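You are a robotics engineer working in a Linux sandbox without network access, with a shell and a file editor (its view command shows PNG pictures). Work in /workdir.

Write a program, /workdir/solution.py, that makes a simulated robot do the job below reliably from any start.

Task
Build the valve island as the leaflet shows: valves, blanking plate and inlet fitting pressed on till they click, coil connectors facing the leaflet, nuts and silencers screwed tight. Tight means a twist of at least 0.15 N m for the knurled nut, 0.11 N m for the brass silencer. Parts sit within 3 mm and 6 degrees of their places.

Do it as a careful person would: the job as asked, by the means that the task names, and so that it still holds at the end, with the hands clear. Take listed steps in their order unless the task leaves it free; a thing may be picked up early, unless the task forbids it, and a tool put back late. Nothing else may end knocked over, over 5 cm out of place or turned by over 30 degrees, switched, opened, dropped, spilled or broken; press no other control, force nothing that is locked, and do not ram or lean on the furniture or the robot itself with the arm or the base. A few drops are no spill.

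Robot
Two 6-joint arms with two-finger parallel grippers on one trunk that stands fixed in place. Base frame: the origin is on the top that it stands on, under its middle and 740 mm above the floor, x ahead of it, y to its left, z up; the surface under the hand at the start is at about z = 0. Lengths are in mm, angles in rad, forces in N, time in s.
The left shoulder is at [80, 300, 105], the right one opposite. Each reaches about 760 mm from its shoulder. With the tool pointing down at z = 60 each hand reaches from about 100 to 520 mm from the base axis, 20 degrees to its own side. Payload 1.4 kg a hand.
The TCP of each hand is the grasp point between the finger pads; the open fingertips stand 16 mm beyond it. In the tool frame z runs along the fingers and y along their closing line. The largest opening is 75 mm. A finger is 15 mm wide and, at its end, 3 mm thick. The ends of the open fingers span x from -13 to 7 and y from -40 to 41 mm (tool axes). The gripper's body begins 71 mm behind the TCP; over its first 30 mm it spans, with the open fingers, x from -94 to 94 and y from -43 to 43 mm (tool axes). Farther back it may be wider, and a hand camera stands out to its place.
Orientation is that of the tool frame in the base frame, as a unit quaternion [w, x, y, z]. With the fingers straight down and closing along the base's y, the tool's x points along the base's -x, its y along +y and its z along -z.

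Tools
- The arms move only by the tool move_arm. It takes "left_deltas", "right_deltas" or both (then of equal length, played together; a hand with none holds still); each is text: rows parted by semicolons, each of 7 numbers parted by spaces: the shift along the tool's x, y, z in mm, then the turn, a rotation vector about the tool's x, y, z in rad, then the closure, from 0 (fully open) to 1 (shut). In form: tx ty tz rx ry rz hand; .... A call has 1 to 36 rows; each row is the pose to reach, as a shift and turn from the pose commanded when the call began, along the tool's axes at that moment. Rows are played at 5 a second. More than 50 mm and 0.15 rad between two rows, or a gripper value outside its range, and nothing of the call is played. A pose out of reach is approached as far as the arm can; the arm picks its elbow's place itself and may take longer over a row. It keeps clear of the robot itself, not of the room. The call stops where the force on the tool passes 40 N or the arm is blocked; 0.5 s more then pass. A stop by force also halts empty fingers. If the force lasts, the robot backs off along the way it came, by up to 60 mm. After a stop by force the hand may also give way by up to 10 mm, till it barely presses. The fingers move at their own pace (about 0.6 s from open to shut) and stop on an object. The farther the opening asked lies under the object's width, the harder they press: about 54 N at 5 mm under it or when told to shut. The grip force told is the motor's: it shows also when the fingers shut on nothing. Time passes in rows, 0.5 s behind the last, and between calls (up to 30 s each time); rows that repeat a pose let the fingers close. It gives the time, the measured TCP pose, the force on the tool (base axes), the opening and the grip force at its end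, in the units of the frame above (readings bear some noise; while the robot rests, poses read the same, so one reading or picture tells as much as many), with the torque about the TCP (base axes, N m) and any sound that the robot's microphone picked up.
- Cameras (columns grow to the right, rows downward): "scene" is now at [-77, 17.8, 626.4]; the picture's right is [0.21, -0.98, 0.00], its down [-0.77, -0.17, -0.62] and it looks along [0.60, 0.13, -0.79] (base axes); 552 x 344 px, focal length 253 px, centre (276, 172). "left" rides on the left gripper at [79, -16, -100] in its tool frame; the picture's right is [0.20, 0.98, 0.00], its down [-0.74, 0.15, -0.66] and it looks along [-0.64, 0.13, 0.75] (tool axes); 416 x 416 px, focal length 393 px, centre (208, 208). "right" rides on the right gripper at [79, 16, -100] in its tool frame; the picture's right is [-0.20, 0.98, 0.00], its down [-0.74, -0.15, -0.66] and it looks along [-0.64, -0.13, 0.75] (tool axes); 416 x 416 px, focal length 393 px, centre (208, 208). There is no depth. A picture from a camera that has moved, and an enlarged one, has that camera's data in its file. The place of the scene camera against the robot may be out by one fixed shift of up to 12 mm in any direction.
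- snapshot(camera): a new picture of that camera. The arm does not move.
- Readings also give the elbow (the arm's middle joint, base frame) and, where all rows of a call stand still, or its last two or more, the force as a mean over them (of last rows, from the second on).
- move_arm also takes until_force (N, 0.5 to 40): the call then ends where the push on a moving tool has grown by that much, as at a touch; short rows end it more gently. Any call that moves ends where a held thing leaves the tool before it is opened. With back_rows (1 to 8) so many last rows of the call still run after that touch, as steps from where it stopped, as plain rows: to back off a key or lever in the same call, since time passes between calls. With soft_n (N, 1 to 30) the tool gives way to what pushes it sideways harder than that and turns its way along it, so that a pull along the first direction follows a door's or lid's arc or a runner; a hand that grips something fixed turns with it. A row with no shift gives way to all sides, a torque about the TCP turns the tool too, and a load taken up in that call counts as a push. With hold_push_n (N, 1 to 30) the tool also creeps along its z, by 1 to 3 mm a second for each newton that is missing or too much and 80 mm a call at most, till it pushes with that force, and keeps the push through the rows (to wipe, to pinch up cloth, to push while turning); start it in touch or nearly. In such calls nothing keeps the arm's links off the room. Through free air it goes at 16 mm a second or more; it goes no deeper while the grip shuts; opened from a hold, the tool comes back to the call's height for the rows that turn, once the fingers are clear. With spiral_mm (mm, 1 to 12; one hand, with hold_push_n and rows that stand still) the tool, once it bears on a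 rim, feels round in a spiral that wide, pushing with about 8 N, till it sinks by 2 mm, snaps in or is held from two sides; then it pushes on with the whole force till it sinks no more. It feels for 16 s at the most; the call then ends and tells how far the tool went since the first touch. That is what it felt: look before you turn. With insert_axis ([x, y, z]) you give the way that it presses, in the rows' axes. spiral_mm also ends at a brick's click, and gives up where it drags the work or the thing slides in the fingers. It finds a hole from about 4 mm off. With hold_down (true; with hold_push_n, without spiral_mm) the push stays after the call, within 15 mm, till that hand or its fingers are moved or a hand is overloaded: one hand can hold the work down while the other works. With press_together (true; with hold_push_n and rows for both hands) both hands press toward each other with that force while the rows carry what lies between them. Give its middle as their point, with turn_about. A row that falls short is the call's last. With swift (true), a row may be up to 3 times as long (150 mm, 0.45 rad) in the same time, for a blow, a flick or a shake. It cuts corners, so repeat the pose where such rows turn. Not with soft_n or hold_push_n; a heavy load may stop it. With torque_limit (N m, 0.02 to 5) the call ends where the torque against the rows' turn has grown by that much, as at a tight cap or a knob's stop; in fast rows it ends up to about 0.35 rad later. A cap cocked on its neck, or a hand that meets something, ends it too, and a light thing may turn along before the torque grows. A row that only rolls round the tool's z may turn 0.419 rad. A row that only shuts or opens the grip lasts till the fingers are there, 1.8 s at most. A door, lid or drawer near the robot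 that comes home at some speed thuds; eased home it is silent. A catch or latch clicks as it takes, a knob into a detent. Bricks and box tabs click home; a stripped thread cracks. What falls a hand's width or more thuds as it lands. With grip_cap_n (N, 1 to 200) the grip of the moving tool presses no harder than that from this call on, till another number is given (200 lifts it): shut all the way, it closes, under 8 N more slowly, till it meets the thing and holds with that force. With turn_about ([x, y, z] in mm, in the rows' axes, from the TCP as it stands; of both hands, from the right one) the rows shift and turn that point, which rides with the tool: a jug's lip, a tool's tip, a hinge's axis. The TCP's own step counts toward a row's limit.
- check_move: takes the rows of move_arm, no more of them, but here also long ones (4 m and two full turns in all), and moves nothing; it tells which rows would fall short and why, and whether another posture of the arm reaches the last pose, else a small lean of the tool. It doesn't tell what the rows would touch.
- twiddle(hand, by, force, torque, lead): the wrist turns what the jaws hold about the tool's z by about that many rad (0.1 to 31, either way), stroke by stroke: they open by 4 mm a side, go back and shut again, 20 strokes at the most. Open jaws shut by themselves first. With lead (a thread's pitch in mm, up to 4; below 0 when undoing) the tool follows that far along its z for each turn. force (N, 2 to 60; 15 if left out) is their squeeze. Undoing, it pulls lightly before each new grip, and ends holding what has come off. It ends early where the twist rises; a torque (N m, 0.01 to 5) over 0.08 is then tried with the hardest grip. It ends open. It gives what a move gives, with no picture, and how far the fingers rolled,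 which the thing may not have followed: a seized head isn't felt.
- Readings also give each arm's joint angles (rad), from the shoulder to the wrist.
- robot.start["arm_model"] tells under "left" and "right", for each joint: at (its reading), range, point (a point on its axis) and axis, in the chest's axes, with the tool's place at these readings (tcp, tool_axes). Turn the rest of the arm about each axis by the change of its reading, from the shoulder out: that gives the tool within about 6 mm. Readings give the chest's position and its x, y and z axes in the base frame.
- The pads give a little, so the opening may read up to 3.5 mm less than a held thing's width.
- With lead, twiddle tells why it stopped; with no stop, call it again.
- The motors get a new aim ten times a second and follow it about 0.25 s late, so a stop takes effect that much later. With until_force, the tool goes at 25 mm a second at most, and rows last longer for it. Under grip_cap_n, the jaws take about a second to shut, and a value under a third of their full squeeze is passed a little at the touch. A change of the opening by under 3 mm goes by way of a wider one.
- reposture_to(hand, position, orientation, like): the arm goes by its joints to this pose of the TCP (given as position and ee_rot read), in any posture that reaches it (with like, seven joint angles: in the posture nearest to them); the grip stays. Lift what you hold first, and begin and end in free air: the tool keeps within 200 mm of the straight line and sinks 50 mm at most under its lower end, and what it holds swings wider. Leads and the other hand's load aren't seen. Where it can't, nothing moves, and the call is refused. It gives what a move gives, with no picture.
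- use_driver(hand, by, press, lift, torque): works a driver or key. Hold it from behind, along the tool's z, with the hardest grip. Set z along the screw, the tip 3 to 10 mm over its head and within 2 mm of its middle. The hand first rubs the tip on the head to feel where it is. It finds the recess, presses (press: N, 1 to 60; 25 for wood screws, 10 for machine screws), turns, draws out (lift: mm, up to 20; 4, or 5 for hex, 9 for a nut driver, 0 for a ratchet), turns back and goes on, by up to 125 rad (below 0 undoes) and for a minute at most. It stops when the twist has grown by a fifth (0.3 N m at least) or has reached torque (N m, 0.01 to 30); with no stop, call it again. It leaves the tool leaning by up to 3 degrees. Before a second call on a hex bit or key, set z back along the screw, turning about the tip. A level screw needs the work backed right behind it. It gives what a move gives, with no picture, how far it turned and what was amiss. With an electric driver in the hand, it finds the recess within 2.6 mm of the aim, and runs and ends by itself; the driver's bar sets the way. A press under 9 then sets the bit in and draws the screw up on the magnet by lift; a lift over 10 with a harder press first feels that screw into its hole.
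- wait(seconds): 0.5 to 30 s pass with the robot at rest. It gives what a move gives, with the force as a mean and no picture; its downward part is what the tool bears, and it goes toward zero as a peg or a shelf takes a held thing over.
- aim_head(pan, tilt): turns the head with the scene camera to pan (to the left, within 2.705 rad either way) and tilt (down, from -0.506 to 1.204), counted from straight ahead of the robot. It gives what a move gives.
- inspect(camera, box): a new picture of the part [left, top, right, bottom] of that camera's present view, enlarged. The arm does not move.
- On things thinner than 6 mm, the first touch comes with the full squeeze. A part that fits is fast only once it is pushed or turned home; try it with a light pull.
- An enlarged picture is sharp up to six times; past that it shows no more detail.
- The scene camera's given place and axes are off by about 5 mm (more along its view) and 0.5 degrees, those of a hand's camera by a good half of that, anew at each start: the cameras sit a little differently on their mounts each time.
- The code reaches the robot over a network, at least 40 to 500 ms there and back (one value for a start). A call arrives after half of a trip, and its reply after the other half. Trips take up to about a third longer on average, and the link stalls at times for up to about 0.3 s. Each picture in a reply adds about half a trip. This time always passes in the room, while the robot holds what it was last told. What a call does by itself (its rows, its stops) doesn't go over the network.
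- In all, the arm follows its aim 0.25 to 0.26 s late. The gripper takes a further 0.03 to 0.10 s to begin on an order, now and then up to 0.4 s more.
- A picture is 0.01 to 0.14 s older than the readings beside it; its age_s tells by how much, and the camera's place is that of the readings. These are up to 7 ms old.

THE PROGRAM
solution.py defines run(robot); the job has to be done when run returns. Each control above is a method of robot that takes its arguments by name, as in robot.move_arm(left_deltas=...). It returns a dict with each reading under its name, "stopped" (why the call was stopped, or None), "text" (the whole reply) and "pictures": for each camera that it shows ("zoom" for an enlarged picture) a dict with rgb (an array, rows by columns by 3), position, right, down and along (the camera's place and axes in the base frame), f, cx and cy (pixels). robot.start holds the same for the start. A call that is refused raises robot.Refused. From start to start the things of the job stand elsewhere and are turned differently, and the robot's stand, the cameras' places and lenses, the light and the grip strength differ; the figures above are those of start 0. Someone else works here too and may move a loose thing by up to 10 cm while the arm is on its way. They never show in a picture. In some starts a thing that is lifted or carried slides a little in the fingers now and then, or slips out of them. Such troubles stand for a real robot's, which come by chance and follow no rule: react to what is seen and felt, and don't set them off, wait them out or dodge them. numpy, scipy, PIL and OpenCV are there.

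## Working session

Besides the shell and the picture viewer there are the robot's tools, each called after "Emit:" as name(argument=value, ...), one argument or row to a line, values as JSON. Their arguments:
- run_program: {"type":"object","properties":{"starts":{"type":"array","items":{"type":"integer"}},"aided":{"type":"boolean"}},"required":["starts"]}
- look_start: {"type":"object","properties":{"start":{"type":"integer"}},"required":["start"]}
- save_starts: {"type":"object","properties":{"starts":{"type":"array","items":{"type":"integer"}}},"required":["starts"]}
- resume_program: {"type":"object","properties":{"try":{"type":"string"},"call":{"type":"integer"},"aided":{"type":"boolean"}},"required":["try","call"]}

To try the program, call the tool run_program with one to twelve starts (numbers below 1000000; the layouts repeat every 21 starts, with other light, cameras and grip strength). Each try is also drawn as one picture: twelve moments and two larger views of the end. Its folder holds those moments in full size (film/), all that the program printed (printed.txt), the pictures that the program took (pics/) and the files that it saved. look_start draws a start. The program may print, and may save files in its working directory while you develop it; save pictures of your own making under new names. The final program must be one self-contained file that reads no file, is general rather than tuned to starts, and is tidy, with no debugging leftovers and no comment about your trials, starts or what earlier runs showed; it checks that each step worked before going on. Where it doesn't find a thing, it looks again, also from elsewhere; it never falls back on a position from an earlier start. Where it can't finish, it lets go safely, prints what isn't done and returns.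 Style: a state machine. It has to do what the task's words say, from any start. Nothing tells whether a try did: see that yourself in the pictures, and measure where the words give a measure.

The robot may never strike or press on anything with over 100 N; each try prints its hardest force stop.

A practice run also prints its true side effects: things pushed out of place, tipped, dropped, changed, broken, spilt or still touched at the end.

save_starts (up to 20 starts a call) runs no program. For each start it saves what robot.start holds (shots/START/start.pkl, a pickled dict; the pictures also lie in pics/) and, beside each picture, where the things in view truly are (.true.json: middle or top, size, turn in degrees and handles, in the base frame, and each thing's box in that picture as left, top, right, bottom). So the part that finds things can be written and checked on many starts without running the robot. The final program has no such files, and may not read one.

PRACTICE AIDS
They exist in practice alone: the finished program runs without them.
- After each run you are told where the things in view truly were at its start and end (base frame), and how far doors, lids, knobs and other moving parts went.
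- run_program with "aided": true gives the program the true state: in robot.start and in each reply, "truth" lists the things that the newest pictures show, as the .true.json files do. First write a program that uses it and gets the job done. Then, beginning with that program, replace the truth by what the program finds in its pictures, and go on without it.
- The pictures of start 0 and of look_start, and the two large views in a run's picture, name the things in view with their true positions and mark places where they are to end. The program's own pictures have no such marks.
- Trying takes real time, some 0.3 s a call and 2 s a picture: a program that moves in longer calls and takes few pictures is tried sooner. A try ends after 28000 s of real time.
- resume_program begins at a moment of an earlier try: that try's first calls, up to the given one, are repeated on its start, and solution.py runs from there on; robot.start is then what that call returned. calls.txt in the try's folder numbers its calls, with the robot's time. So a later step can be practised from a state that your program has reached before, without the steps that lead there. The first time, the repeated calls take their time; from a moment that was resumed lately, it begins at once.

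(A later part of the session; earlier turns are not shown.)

```bash
cd /workdir; wc -l src/*
```

```text
   114 src/a_geom.py
   149 src/b_shapes.py
    98 src/c_parts.py
   207 src/d_fit.py
   381 src/e_arm.py
   124 src/f_see.py
   207 src/g_parts.py
   138 src/h_world.py
   377 src/i_plan.py
   208 src/j_skills.py
   493 src/k_job.py
  2496 total
```

```bash
cd /workdir; cat src/e_arm.py src/h_world.py
```

```text
# ----------------------------------------------------------------------------------------------------------
# The arms
# ----------------------------------------------------------------------------------------------------------

UPPER_ARM, FOREARM, FOREARM_BEND, WRIST_LINK = 264.0, math.hypot(245, 60), math.atan2(60, 245), 74.0
SHOULDER_OUT, SHOULDER_UP = 20.0, 105.0
WRIST_TO_TCP = np.array([44.0, 0.0, 166.3])
PAD, TIP = np.array([-2.0, 0.0, 8.0]), np.array([1.0, 0.0, 16.0])
FULL_OPENING = 75.0

# What separates the true arm from its motors: six joint offsets, a shift and a tilt of its foot against the head
# camera's view, and the sag of the three pitch joints. The robot's readings are set to be right in one posture.
ERROR_USUAL = np.r_[0, 0, 0, -2 * DEG, np.zeros(10)]
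ERROR_SPREAD = np.r_[np.array([1, 1, 1, 3.5, 2, 3]) * DEG, 9, 9, 5, np.array([0.4, 0.4, 0.4, 0.4, 0.5]) * DEG]
TRUE_POSTURE = np.array([0.0, 0.44, 1.33, 1.38, 0.0, 0.0])

# The joints are springs (N mm per rad) with friction: they stop short of their aim, and a pulse must pass a floor.
STIFFNESS = np.array([80, 80, 80, 40, 10, 10]) * 1000.0
FRICTION_LAG = np.array([0.38, 0.16, 0.88, 0.68, 0.72, 0.74]) * DEG
PULSE_FLOOR, PULSE_GAIN = np.array([1.35, 1.45, 1.4, 1.05, 1.05, 1.18]), np.array([1.6, 1.35, 1.45, 2.1, 2.2, 1.9])


class Trouble(Exception):
    """A step did not work; the state machine decides what to do about it."""


def quaternion_matrix(q):
    q = np.asarray(q, float)
    return rot(unit(q[1:]) * 2 * math.atan2(norm(q[1:]), q[0]))


def matrix_quaternion(T):
    v = rotvec(T)
    return [math.cos(norm(v) / 2), *map(float, unit(v) * math.sin(norm(v) / 2))]


def pointing_down(yaw, tilt=0.0):
    """The tool's orientation with its fingers down, their ends swung by tilt toward the heading yaw."""
    return rz(yaw) @ ry(math.pi - tilt)


class Arm:
    """One arm. Its joints q are: azimuth, shoulder, elbow, wrist pitch, wrist swing and roll, alike on both sides."""

    def __init__(self, robot, side):
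        self.robot, self.side = robot, side
        self.sign = -1 if side == "left" else 1
        self.foot = np.r_[robot.start["arm_model"][side]["point"][0][:2], 0.0]
        ranges = np.array(robot.start["arm_model"][side]["range"])[[0, 1, 3, 4, 5, 6]]
        ranges[0], ranges[4] = np.sort(self.sign * ranges[0]), ranges[4] - math.pi / 2
        ranges[2, 0] = FOREARM_BEND + 4 * DEG
        self.low, self.high = ranges.T
        self.errors, self.bias, self.stand = ERROR_USUAL, self.reading_bias(ERROR_USUAL), self.foot_error(ERROR_USUAL)
        self.sightings, self.mount_support = [], 0.5
        self.opening, self.clicks = FULL_OPENING, []
        self.table, self.load, self.calibrated = None, None, False
        self.note(robot.start)
        self.commanded = self.told
        self.swung_out, self.drawn_in = self.parking(-self.sign * 70 * DEG, 262), self.parking(self.q[0], 142)
        self.home = self.drawn_in
        self.mount = self.told_mount = inv(self.told) @ Picture(robot.start["pictures"][side]).camera

    # Kinematics

    def link_poses(self, q):
        """The upper arm at the shoulder, the forearm at the elbow, the wrist and the tool, for one posture or many."""
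        azimuth, shoulder, elbow, pitch, swing, roll = np.transpose(q)
        turn, hand = rz(azimuth), rx(swing) @ rz(roll)
        upper = pose(turn @ ry(shoulder), self.foot + turn @ [SHOULDER_OUT, 0, SHOULDER_UP])
        fore = upper @ pose(ry(elbow), (0, 0, UPPER_ARM))
        wrist = fore @ pose(ry(pitch), (-FOREARM * math.sin(FOREARM_BEND), 0, FOREARM * math.cos(FOREARM_BEND)))
        return upper, fore, wrist, wrist @ pose(hand, hand @ WRIST_TO_TCP + WRIST_LINK * UP)

    def tool_pose(self, q):
        return self.link_poses(q)[3]

    def joints_for(self, T):
        """The inverse of tool_pose, for one pose or many; where one is out of reach, the arm stretches toward it."""
        x, y, z = (T[..., :3, 3] - T[..., :3, :3] @ WRIST_TO_TCP - self.foot).T
        radius, rows = np.hypot(x, y), np.swapaxes(T.T, 0, 1)
        ahead, aside = (x * rows[0] + y * rows[1]) / radius, (x * rows[1] - y * rows[0]) / radius
        pitch = np.arctan2(ahead[2], rows[2, 2]) % (2 * math.pi)
        out, up = radius - SHOULDER_OUT - WRIST_LINK * np.sin(pitch), z - SHOULDER_UP - WRIST_LINK * np.cos(pitch)
        cosine = (out * out + up * up - UPPER_ARM ** 2 - FOREARM ** 2) / (2 * UPPER_ARM * FOREARM)
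        bend = np.arccos(np.clip(cosine, -1, 1))
        shoulder = np.arctan2(out, up) - np.arctan2(FOREARM * np.sin(bend), UPPER_ARM + FOREARM * np.cos(bend))
        elbow = bend + FOREARM_BEND
        return np.array([np.arctan2(y, x), shoulder, elbow, pitch - shoulder - elbow,
                         -np.arcsin(np.clip(aside[2], -1, 1)), np.arctan2(aside[0], aside[1])]).T

    @staticmethod
    def joint_errors(q, errors):
        levers = np.sin(np.cumsum(q[..., 1:4], -1) - [0, FOREARM_BEND, 0]) - [0, 1, 0]
        loads = levers @ np.array([[1, 0, 0], [0.5, 1, 0], [0.2, 0.4, 1]])
        return errors[:6] + (errors[11:] * loads) @ np.eye(3, 6, 1)

    def foot_error(self, errors):
        R = rx(errors[9]) @ ry(errors[10])
        return pose(R, self.foot + errors[6:9] - R @ self.foot)

    def reading_bias(self, errors):
        """The shift from the tool's pose as the robot tells it to where the motors alone would put it."""
        q = TRUE_POSTURE
        return shift(*(self.tool_pose(q) - self.tool_pose(q + self.joint_errors(q, errors)))[:3, 3])

    def true_pose(self, q):
        return self.stand @ self.tool_pose(q + self.joint_errors(q, self.errors))

    def reckoned(self, q):
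        """The joints as the robot reckons them; it is these that it keeps within their ranges and off itself."""
        return self.joints_for(inv(self.bias) @ self.tool_pose(q))

    def rooms(self, q):
        """How far each joint is from its ends; the elbow needs more room toward the straight arm."""
        both = np.array([q + self.joint_errors(q, self.errors), self.reckoned(q)])
        return np.minimum((both - self.low) / [1, 1, 4, 1, 1, 1], self.high - both).min(0)

    def postures(self, T):
        """The joints that truly bring the tool to one pose or many, and the least room that they have to their ends."""
        true = self.joints_for(inv(self.stand) @ T)
        q = true - self.joint_errors(true - self.errors[:6], self.errors)
        return q, self.rooms(q).min(-1)

    def solve(self, T, margin=DEG):
        q, room = self.postures(T)
        if np.min(room) < margin:
            raise Trouble("a pose is out of reach")
        return q

    def above(self, T, heights):
        """Postures at these heights over the pose T; the tool leans where it has to, and backs off the arm's base."""
        out = (T[:3, 3] - self.foot) * [1, 1, 0]
        leaning = np.array([nudge(T, np.r_[0, 0, 0, np.cross(unit(out), UP) * lean * DEG]) for lean in range(45)])
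        way = UP + np.clip((150 - norm(out)) / 50, 0, 1) * (unit(out) - T[:3, 1] * (unit(out) @ T[:3, 1]))
        options = (self.postures(shift(*way * height) @ leaning) for height in heights)
        return [q[np.argmax(np.minimum(room, 2.5 * DEG))] for q, room in options]

    def parking(self, azimuth, radius):
        return self.joints_for(pose(pointing_down(azimuth), self.foot + rz(azimuth) @ [radius, 0, 140]))

    def shapes_at(self, poses, opening):
        hand = (finger_shape(round(opening)), GRIPPER, CAMERAS[self.side])
        return [(shape, poses[3]) for shape in hand] + list(zip(LINKS, poses))[::-1]

    def body(self, q, opening):
        """The shapes of the fingers, the gripper, the camera, the wrist, the forearm and the upper arm."""
        return self.shapes_at(self.stand @ np.array(self.link_poses(q + self.joint_errors(q, self.errors))), opening)

    def self_gap(self, q, arms):
        """How far, as the robot reckons it, the hand keeps off the pole, the arm's own base and the other arm, parked."""
        body = self.shapes_at(self.link_poses(self.reckoned(q)), 40)
        robot = [(POLE, pose()), body[5]] + [(FOOT, shift(*arm.foot)) for arm in arms]
        robot += [link for arm in arms if arm is not self for link in arm.body(arm.home, arm.width)]
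        return gap(body[:4], robot, 45)

    def jacobian(self, q, point=(0, 0, 0)):
        """Shift of a point of the tool, and turn of the tool, for each joint."""
        at = shift(*point)
        here = self.true_pose(q) @ at
        return np.array([offset(T, here) for T in self.true_pose(q + 1e-5 * np.eye(6)) @ at]).T / 1e-5

    @property
    def q(self):
        return self.joints_for(self.bias @ self.told)

    @property
    def aim(self):
        return self.joints_for(self.bias @ self.commanded)

    @property
    def tool(self):
        return self.true_pose(self.q)

    def learn(self, tool, spread):
        """Takes in where the camera says that the tool truly is, and fits the arm's errors to all such sightings."""
        spread = spread + np.diag(np.array([0.8, 0.8, 0.8, 0.004, 0.004, 0.004]) ** 2)
        others = [s for s in self.sightings if apart(s[0], self.told, 200) > 30]
        self.sightings = others[:4] + others[4:][-12:] + [(self.told, tool, np.linalg.inv(np.linalg.cholesky(spread)))]
        told, seen, whitening = zip(*self.sightings)

        def misses(scaled):
            errors = ERROR_USUAL + scaled * ERROR_SPREAD
            q = self.joints_for(self.reading_bias(errors) @ told)
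            expected = self.foot_error(errors) @ self.tool_pose(q + self.joint_errors(q, errors))
            return np.array([white @ offset(a, b) for white, a, b in zip(whitening, seen, expected)])

        scaled = (self.errors - ERROR_USUAL) / ERROR_SPREAD
        for turn in range(3):
            miss = misses(scaled)
            trust = 1 / np.sqrt(1 + (norm(miss) / 6) ** 2) if turn else np.ones(len(miss))
            J = np.array([((misses(scaled + d) - miss) * trust[:, None]).ravel() / 1e-4
                          for d in 1e-4 * np.eye(len(scaled))]).T
            scaled = scaled - np.linalg.solve(J.T @ J + np.eye(len(scaled)),
                                              J.T @ (miss * trust[:, None]).ravel() + scaled)
        self.errors = ERROR_USUAL + scaled * ERROR_SPREAD
        self.bias, self.stand = self.reading_bias(self.errors), self.foot_error(self.errors)

    # Readings and pictures

    def note(self, reply):
        self.told = pose(quaternion_matrix(reply[self.side + "_ee_rot"]), reply[self.side + "_position"])
        self.width, self.squeeze = reply[self.side + "_gripper_width"], reply[self.side + "_grasp_force"]
        self.force, self.moment = np.array(reply[self.side + "_ft_force"]), np.array(reply[self.side + "_moment"])
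        self.text, self.stopped = reply["text"], reply["stopped"]
        self.listen(reply)

    def listen(self, reply):
        """Notes where the hand was when a catch was heard, and whether it took hold (snap) or let go (pop)."""
        sounds = " ".join(re.findall(r"heard:.*", reply["text"]))
        if "snap" in sounds or "pop" in sounds:
            self.clicks.append((apply(self.tool, PAD), "snap" in sounds, "pop" in sounds))

    def picture(self, points=None, margin=0.0):
        """A picture of the hand's camera, enlarged round these points of the base frame if any are given."""
        if points is None:
            reply = self.robot.snapshot(camera=self.side)
        else:
            whole = Picture(self.robot.start["pictures"][self.side], self.tool @ self.mount)
            reply = self.robot.inspect(camera=self.side, box=zoom_box(whole, points, margin))
        picture = Picture(reply["pictures"][self.side if points is None else "zoom"])
        self.listen(reply)
        self.told = picture.camera @ inv(self.told_mount)
        picture.camera = self.tool @ self.mount
        return picture

    def covers(self, margin=1.0):
        """The fingers and their load, as things that hide edges from the hand's camera."""
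        load = [(self.load.shape, self.tool @ self.load.T, margin)] if self.load else []
        return [(finger_shape(round(self.width, 1)), self.tool, margin)] + load

    def find_fingers(self):
        """Finds the camera's true place on the hand from the open fingertips."""
        tool, outline = self.tool, fingertip_outline(self.width)
        tips = apply(tool, [[0, side * self.width / 2, 6] for side in (-1, 1)])
        pictures, fits = [self.picture(tip, 18) for tip in tips], []
        for tip, picture in zip(tips, pictures):
            slid = apply(search(outline, tool, picture, tip, 11, grain=0.5) @ inv(tool), tip) - tip
            fits.append(fit_edges(outline, shift(*slid) @ tool, pictures, [4, 4, 4, 1e-5, 1e-5, 1e-5], reach=4, rounds=7))
        fit = max(fits, key=lambda f: f.support)
        trace("finger fit", [f.support for f in fits])
        show("finger0", pictures[0], [(outline, fit.T)])
        show("finger1", pictures[1], [(outline, fit.T)])
        if fit.support > self.mount_support:
            self.mount, self.mount_support = inv(fit.T) @ tool @ self.mount, fit.support

    # Moving

    def anchor(self):
        """Makes the pose that the arm stands in the commanded one, so that the next rows start from a known pose."""
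        T = self.commanded = self.tool_pose(np.clip(self.joints_for(self.told), self.low + DEG, self.high - DEG))
        try:
            self.note(self.robot.reposture_to(hand=self.side, position=T[:3, 3].tolist(),
                                              orientation=matrix_quaternion(T)))
        except self.robot.Refused:
            return False
        return True

    def rows(self, poses, openings):
        """The text that commands these poses; a turn runs on past half a circle, rather than jump to the other side."""
        rows, turn = [], np.zeros(3)
        for D, opening in zip(inv(self.commanded) @ poses, openings):
            turns = rotvec(D) - np.outer([0, 2 * math.pi], unit(rotvec(D)))
            turn = turns[norm(turns - turn).argmin()]
            rows.append(" ".join(f"{v:.6f}" for v in (*D[:3, 3], *turn, 1 - opening / FULL_OPENING)))
        return "; ".join(rows)

    def in_steps(self, path, pace=1):
        """The poses to command for a row of postures, with as many put between as the length of a row asks for."""
        steps = [self.commanded]
        for a, b in zip([self.aim, *path], path):
            n, excess = 0, 2.0
            while excess > 1:
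                n = max(n + 1, int(n * excess))
                poses = self.tool_pose(self.reckoned(np.linspace(a, b, n + 1)).clip(self.low + 0.004, self.high - 0.004))
                moves = np.array([offset(B, A) for A, B in zip(poses, poses[1:])])
                excess = max(norm(moves[:, :3]).max() / 42, norm(moves[:, 3:]).max() / 0.13) / pace
            steps += list(poses[1:])
        return np.array(steps[1:])

    def play(self, path, opening=None, **options):
        """Commands a row of joint postures. False if the arm fell short."""
        steps = self.in_steps(path, 3 if options.get("swift") else 1)
        wanted = np.atleast_1d(self.opening if opening is None else opening).clip(0, FULL_OPENING)
        openings = np.r_[wanted, np.full(len(steps) - len(wanted), wanted[-1])]
        for i in range(0, len(steps), 36):
            rows = self.rows(steps[i:i + 36], openings[i:i + 36])
            self.note(self.robot.move_arm(**{self.side + "_deltas": rows}, **options))
            self.commanded, self.opening = steps[i:i + 36][-1], float(openings[i:i + 36][-1])
            if self.stopped or "out of reach" in self.text:
                self.commanded = self.told
                if self.stopped:
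                    raise Trouble(f"the {self.side} arm was stopped: {self.stopped}")
                self.anchor()
                return False
        return True

    def permits(self, path, last=36):
        """Whether the robot, which keeps the arm off itself, would play so many last rows of a path in full."""
        steps = self.in_steps(path, 2.5)
        if len(steps) > 36:
            steps = np.concatenate([steps[np.linspace(0, len(steps) - 11, 26).astype(int)], steps[-10:]])
        reply = self.robot.check_move(**{self.side + "_deltas": self.rows(steps, [self.opening] * len(steps))})
        short = re.search(r"fall short: row [\d, ]*?(\d+) \(", reply["text"])
        return not short or int(short[1]) <= len(steps) - last

    @staticmethod
    def lag(q, ways):
        """How far friction holds each joint back when it moves these ways; it grows with the weight on the joint."""
        upper, fore, hand = np.sin(np.cumsum(q[1:4]) - [0, FOREARM_BEND, 0])
        weight = np.abs([0, upper + 0.7 * fore + 0.15 * hand, 1, hand, 0, 0])
        return ways * (FRICTION_LAG + weight * ([0, 1.02, 0, 0.2, 0, 0] - ways * [0, 0.22, 0.1, 0.15, 0, 0]) * DEG)

    def settle(self, T, point=(0, 0, 0), across=0.4, along=2.0, turn=1.0 * DEG):
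        """Brings a point of the tool to where the pose T has it, within so much across and along the way it dips.

        Friction holds a joint against small commands, so it is tapped along by short pulses, and only as many
        joints as the remaining miss needs are moved.
        """
        def excess(d):
            return max(norm(d[:2]), abs(d[2]), norm(d[3:]))

        boost = np.ones(6)
        for _ in range(12):
            q = self.q
            J, measure = self.jacobian(q, point), np.eye(6)
            measure[:2, 2] = -J[:2, 1] / J[2, 1]
            measure /= np.array([across, across, along, turn, turn, turn])[:, None]
            J, miss = measure @ J, measure @ offset(T @ shift(*point), self.tool @ shift(*point))
            if excess(miss) < 1:
                return True
            for joints in ([3, 4], [0, 3], [0, 3, 4, 5], [0, 1, 3, 4, 5], [0, 1, 2, 3, 4, 5]):
                free = np.isin(range(6), joints)
                for _ in range(2):
                    A = J * free
                    step = np.linalg.solve(A.T @ A + np.eye(6) / (6 * DEG) ** 2, A.T @ miss)
                    free &= self.rooms(q + step + self.lag(q, np.sign(step))) > 0
                if excess(miss - J @ step) < 0.75:
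                    break
            step *= min(1.0, 2.5 * DEG / np.abs(step).max()) * (np.abs(step) > 0.03 * DEG)
            lag = self.lag(q, np.sign(step)) * boost
            rows = [lag * PULSE_FLOOR + PULSE_GAIN * step]
            if np.abs(step[:3]).max() > 0.6 * DEG:
                rows = [lag + step * share for share in (0.5, 1, 1)]
            if not step.any() or not self.play(q + [*rows, step]):
                return False
            short = (step - (self.q - q)) * np.sign(step) / (np.abs(step) + 0.1 * DEG)
            boost = (boost + 0.18 * short.clip(-1, 1)).clip(0.6, 1.7)
        return False

    def line(self, start, end, step):
        """Joint postures along the straight way between two true poses of the tool."""
        d = offset(end, start)
        n = int(max(norm(d[:3]) / step, norm(d[3:]) / 0.1)) + 1
        return self.solve(np.array([nudge(start, d * (i + 1) / n) for i in range(n)]), 0.0)

    def follow(self, path, opening=None, **options):
        """Plays a path with each joint sent ahead by what friction holds it back."""
        ways = np.clip(np.diff([self.q, *path], axis=0) / (0.4 * DEG), -1, 1)
        ahead = [q + 0.9 * self.lag(q, way) for q, way in zip(path, ways)]
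        return self.play(ahead + [ahead[-1], path[-1]], opening, **options)

    def dip(self, depth, point):
        """Lowers a point of the tool by the shoulder alone, which keeps it from drifting sideways; below zero it rises."""
        q, shoulder = self.q, np.eye(6)[1]
        angle = -depth / self.jacobian(q, point)[2, 1]
        lag, shares = self.lag(q, np.sign(angle) * shoulder), np.linspace(0, 1, int(abs(depth) / 2) + 2)[1:]
        self.play([q + lag + shoulder * angle * share for share in shares])

    def pushing(self, q, force, point):
        """The aim with which a point of the tool bears down with this force while the joints stand at q."""
        return q - self.jacobian(q, point)[2] * force / STIFFNESS

    def push(self, force, point):
        aim = self.pushing(self.q, force, point)
        self.play([*np.linspace(self.aim, aim, 4)[1:], aim])

    def grip(self, openings, force=200.0):
        """Moves the fingers through these openings while the joints rest where they are."""
        return self.play([self.q] * len(openings), openings, grip_cap_n=force)


# ----------------------------------------------------------------------------------------------------------
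# What is known of the workplace
# ----------------------------------------------------------------------------------------------------------

# How high over its place a part first meets the pins, the hole or the stem.
MEETS_AT = {"silencer": 9.0, "fitting": 13.0, "coil": 38.0, "nut": 10.0}

# Of those that are screwed: the thread's length and pitch, how high up the fingertips take them, and N m for tight.
Thread = collections.namedtuple("Thread", "length pitch grip_height tight")
THREADS = {"silencer": Thread(5.0, 1.67, 20.0, 0.11), "nut": Thread(8.0, 1.25, 4.5, 0.15)}

CELL = 10.0
CELLS_X, CELLS_Y = np.arange(-700, 701, CELL), np.arange(-400, 401, CELL)


class Slot:
    """A place on the island, in the manifold's frame, and the leaflet's step in which it is filled."""

    def __init__(self, step, kind, x, y, z, under=None):
        self.step, self.kind, self.shape, self.seat, self.under = step, kind, SHAPES[kind], shift(x, y, z), under
        self.meets_at, self.thread = MEETS_AT.get(kind, 7.2), THREADS.get(kind)
        self.rests_at = self.thread.length if self.thread else 0.0
        self.clicks = not self.thread and kind != "coil"
        self.filled = self.fast = self.done = self.snapped = False
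        self.standing, self.tries = self.rests_at, 0

    def __str__(self):
        name = self.kind + " valve" * (self.kind in VALVE_COLOURS)
        return f"{name} on the {self.under}" if self.under else name


def island_slots(order):
    slots = [Slot(2, "silencer", x, 0, DECK - 9) for x in EXHAUSTS] + [Slot(3, "fitting", INLET, 0, DECK - 14)]
    for x, kind in zip(STATIONS, order):
        slots.append(Slot(3 if kind == "plate" else 4, kind, x, 0, DECK))
        if kind != "plate":
            slots.append(Slot(5, "coil", x, STEM_Y - COIL_HOLE_Y, DECK + 28, slots[-1]))
            slots.append(Slot(6, "nut", x, STEM_Y, DECK + 56, slots[-1]))
    return sorted(slots, key=lambda s: s.step)


class World:
    """Things are (shape, pose, how far in mm the pose may be off)."""

    def __init__(self, arms):
        self.arms, self.M, self.clicks_heard = arms, None, 0
        self.fixtures, self.slots, self.loose = [], [], []
        self.not_found, self.failed_poses, self.barred_poses = [], [], {arm.side: [] for arm in arms}
        self.bare = np.zeros((len(CELLS_Y), len(CELLS_X)), bool)

    def fixed_things(self, but=()):
        things = self.fixtures + [(s.shape, self.M @ s.seat, 4) for s in self.slots if s.filled and s not in but]
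        for arm in self.arms:
            if arm not in but:
                things += [(shape, T, 10) for shape, T in [(FOOT, shift(*arm.foot)), *arm.body(arm.q, arm.width)]]
        return things + [(POLE, self.arms[0].stand, 12)]

    def obstacles(self, *but):
        """All things but these arms, parts and slots."""
        return self.fixed_things(but) + [(p.shape, p.T, 3) for p in self.loose if p not in but] + [(BACK_BOARD, self.M, 8)]

    def in_the_way_of(self, arm, *but):
        """The obstacles that an arm will have once the other one is parked."""
        other = next(a for a in self.arms if a is not arm)
        parked = [(FOOT, shift(*other.foot)), *other.body(other.home, other.width)]
        return self.obstacles(*but, *self.arms) + [(shape, T, 10) for shape, T in parked]

    def island(self):
        """The manifold with the parts on it that can sit in one way only, and the other parts on it."""
        exact = [s for s in self.slots if s.done and s.clicks and s.kind not in ROUND]
        solids = [solid.moved(s.seat) for s in exact for solid in s.shape.solids]
        marks = [(apply(s.seat, ring), colour) for s in exact for ring, colour in s.shape.marks]
        others = [(s.shape, self.M @ s.seat, 1.5) for s in self.slots if s.filled and s not in exact]
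        return Shape(MANIFOLD.solids + solids, MANIFOLD.marks + marks), others

    def heed_clicks(self, arm, in_hand=None):
        """Takes in which catches have taken hold or let go. A pop may also be that of a valve next to the hand's."""
        while arm.clicks:
            point, snap, pop = arm.clicks.pop(0)
            self.clicks_heard += 1
            slots = [s for s in self.slots if s.clicks and (s.filled or s is in_hand)]
            distances = [abs(apply(inv(self.M @ s.seat), point)[0]) for s in slots]
            for slot, distance in zip(slots, distances):
                if distance == min(distances):
                    slot.fast, slot.snapped = not pop, slot.snapped or snap
                elif pop and distance < 60 and slot.kind in VALVE_COLOURS and in_hand not in slots:
                    slot.fast = False
                slot.done &= slot.fast

    def left_over(self, kind):
        return COUNTS[kind] - sum(s.filled and s.kind == kind for s in self.slots)

    def missing(self):
        """The kinds of which fewer loose parts are known than there must be."""
        return [k for k in SHAPES if sum(p.kind == k and p.quality > CERTAIN for p in self.loose) < self.left_over(k)]

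    def notice(self, viewer, picture, centre, span):
        """Takes in what a picture shows of the table within a square round the centre, and gives the parts there."""
        def in_view(part):
            inside = np.abs((part.middle - centre) @ self.M[:3, :2]).max() < span
            return inside and picture.shows(picture.project(apply(part.T, part.shape.corners))).all()

        known = self.fixed_things([viewer]) + [(OUTLETS, self.M, 2)] + (viewer.covers(2) if viewer in self.arms else [])
        evidence = Evidence(picture, viewer.table, centre, known)
        pixels = plane_pixels(evidence.picture, self.M, CELLS_X, CELLS_Y)
        self.bare |= evidence.picture.shows(pixels) & (sample(evidence.table * ~evidence.covered, pixels) > 0.7)
        self.loose = [p for p in self.loose if not (in_view(p) and evidence.denies(p.shape, p.T))]
        found = list(filter(in_view, find_parts(evidence, list(filter(self.left_over, SHAPES)), centre, 1.4 * span)))
        for part in found:
            rivals = [p for p in self.loose if p.overlaps(part)]
            if all(part.merit > p.merit * (0.5 if p.kind == part.kind else 1) for p in rivals):
                self.loose = [p for p in self.loose if p not in rivals] + [part]
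                for same in (p for p in rivals if p.kind == part.kind and apart(p.T, part.T) < 8):
                    part.checked, part.spaced = same.checked, same.spaced
        return [p for p in found if p in self.loose]

    def forget_surplus(self):
        """Keeps as many of each kind as there must be; what a close look did not find before counts less."""
        ranked = sorted(self.loose, key=lambda p: -p.quality / (1 + sum(map(p.overlaps, self.not_found))))
        self.loose = [p for kind in SHAPES for p in [p for p in ranked if p.kind == kind][:self.left_over(kind)]]

    def free_spots(self, part):
        """A few places on the bare table where this part could be set down, within easy reach of one arm or both."""
        free = cv2.morphologyEx(np.uint8(self.bare), cv2.MORPH_CLOSE, disc(2))
        for shape, T, _ in self.obstacles(part, *self.arms) + [(FOOT, shift(*arm.foot), 0) for arm in self.arms]:
            fill(free, (apply(inv(self.M) @ T, shape.corners)[:, :2] - [CELLS_X[0], CELLS_Y[0]]) / CELL, 0)
        room = CELL * cv2.distanceTransform(np.pad(free, 1), cv2.DIST_L2, 5)[1:-1, 1:-1].ravel()
        points = apply(self.M, np.dstack(np.meshgrid(CELLS_X, CELLS_Y, 0)).reshape(-1, 3))
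        near, far = (norm(points - arm.foot) for arm in self.arms)
        worth = 3 * np.minimum(room, part.shape.radius + 45) - 0.1 * norm(points - part.middle)
        worth[(room < part.shape.radius + 12) | (norm(points - POLE.centre * [1, 1, 0]) < 230)] = -np.inf
        spots = []
        for strain in (np.abs(near - 300), np.maximum(near, far), np.abs(near - 420), np.abs(near - 340)):
            best = np.argmax(worth - 0.6 * strain)
            if np.isfinite(worth[best]):
                spots.append(points[best])
                worth[norm(points - points[best]) < 60] = -np.inf
        return spots
```

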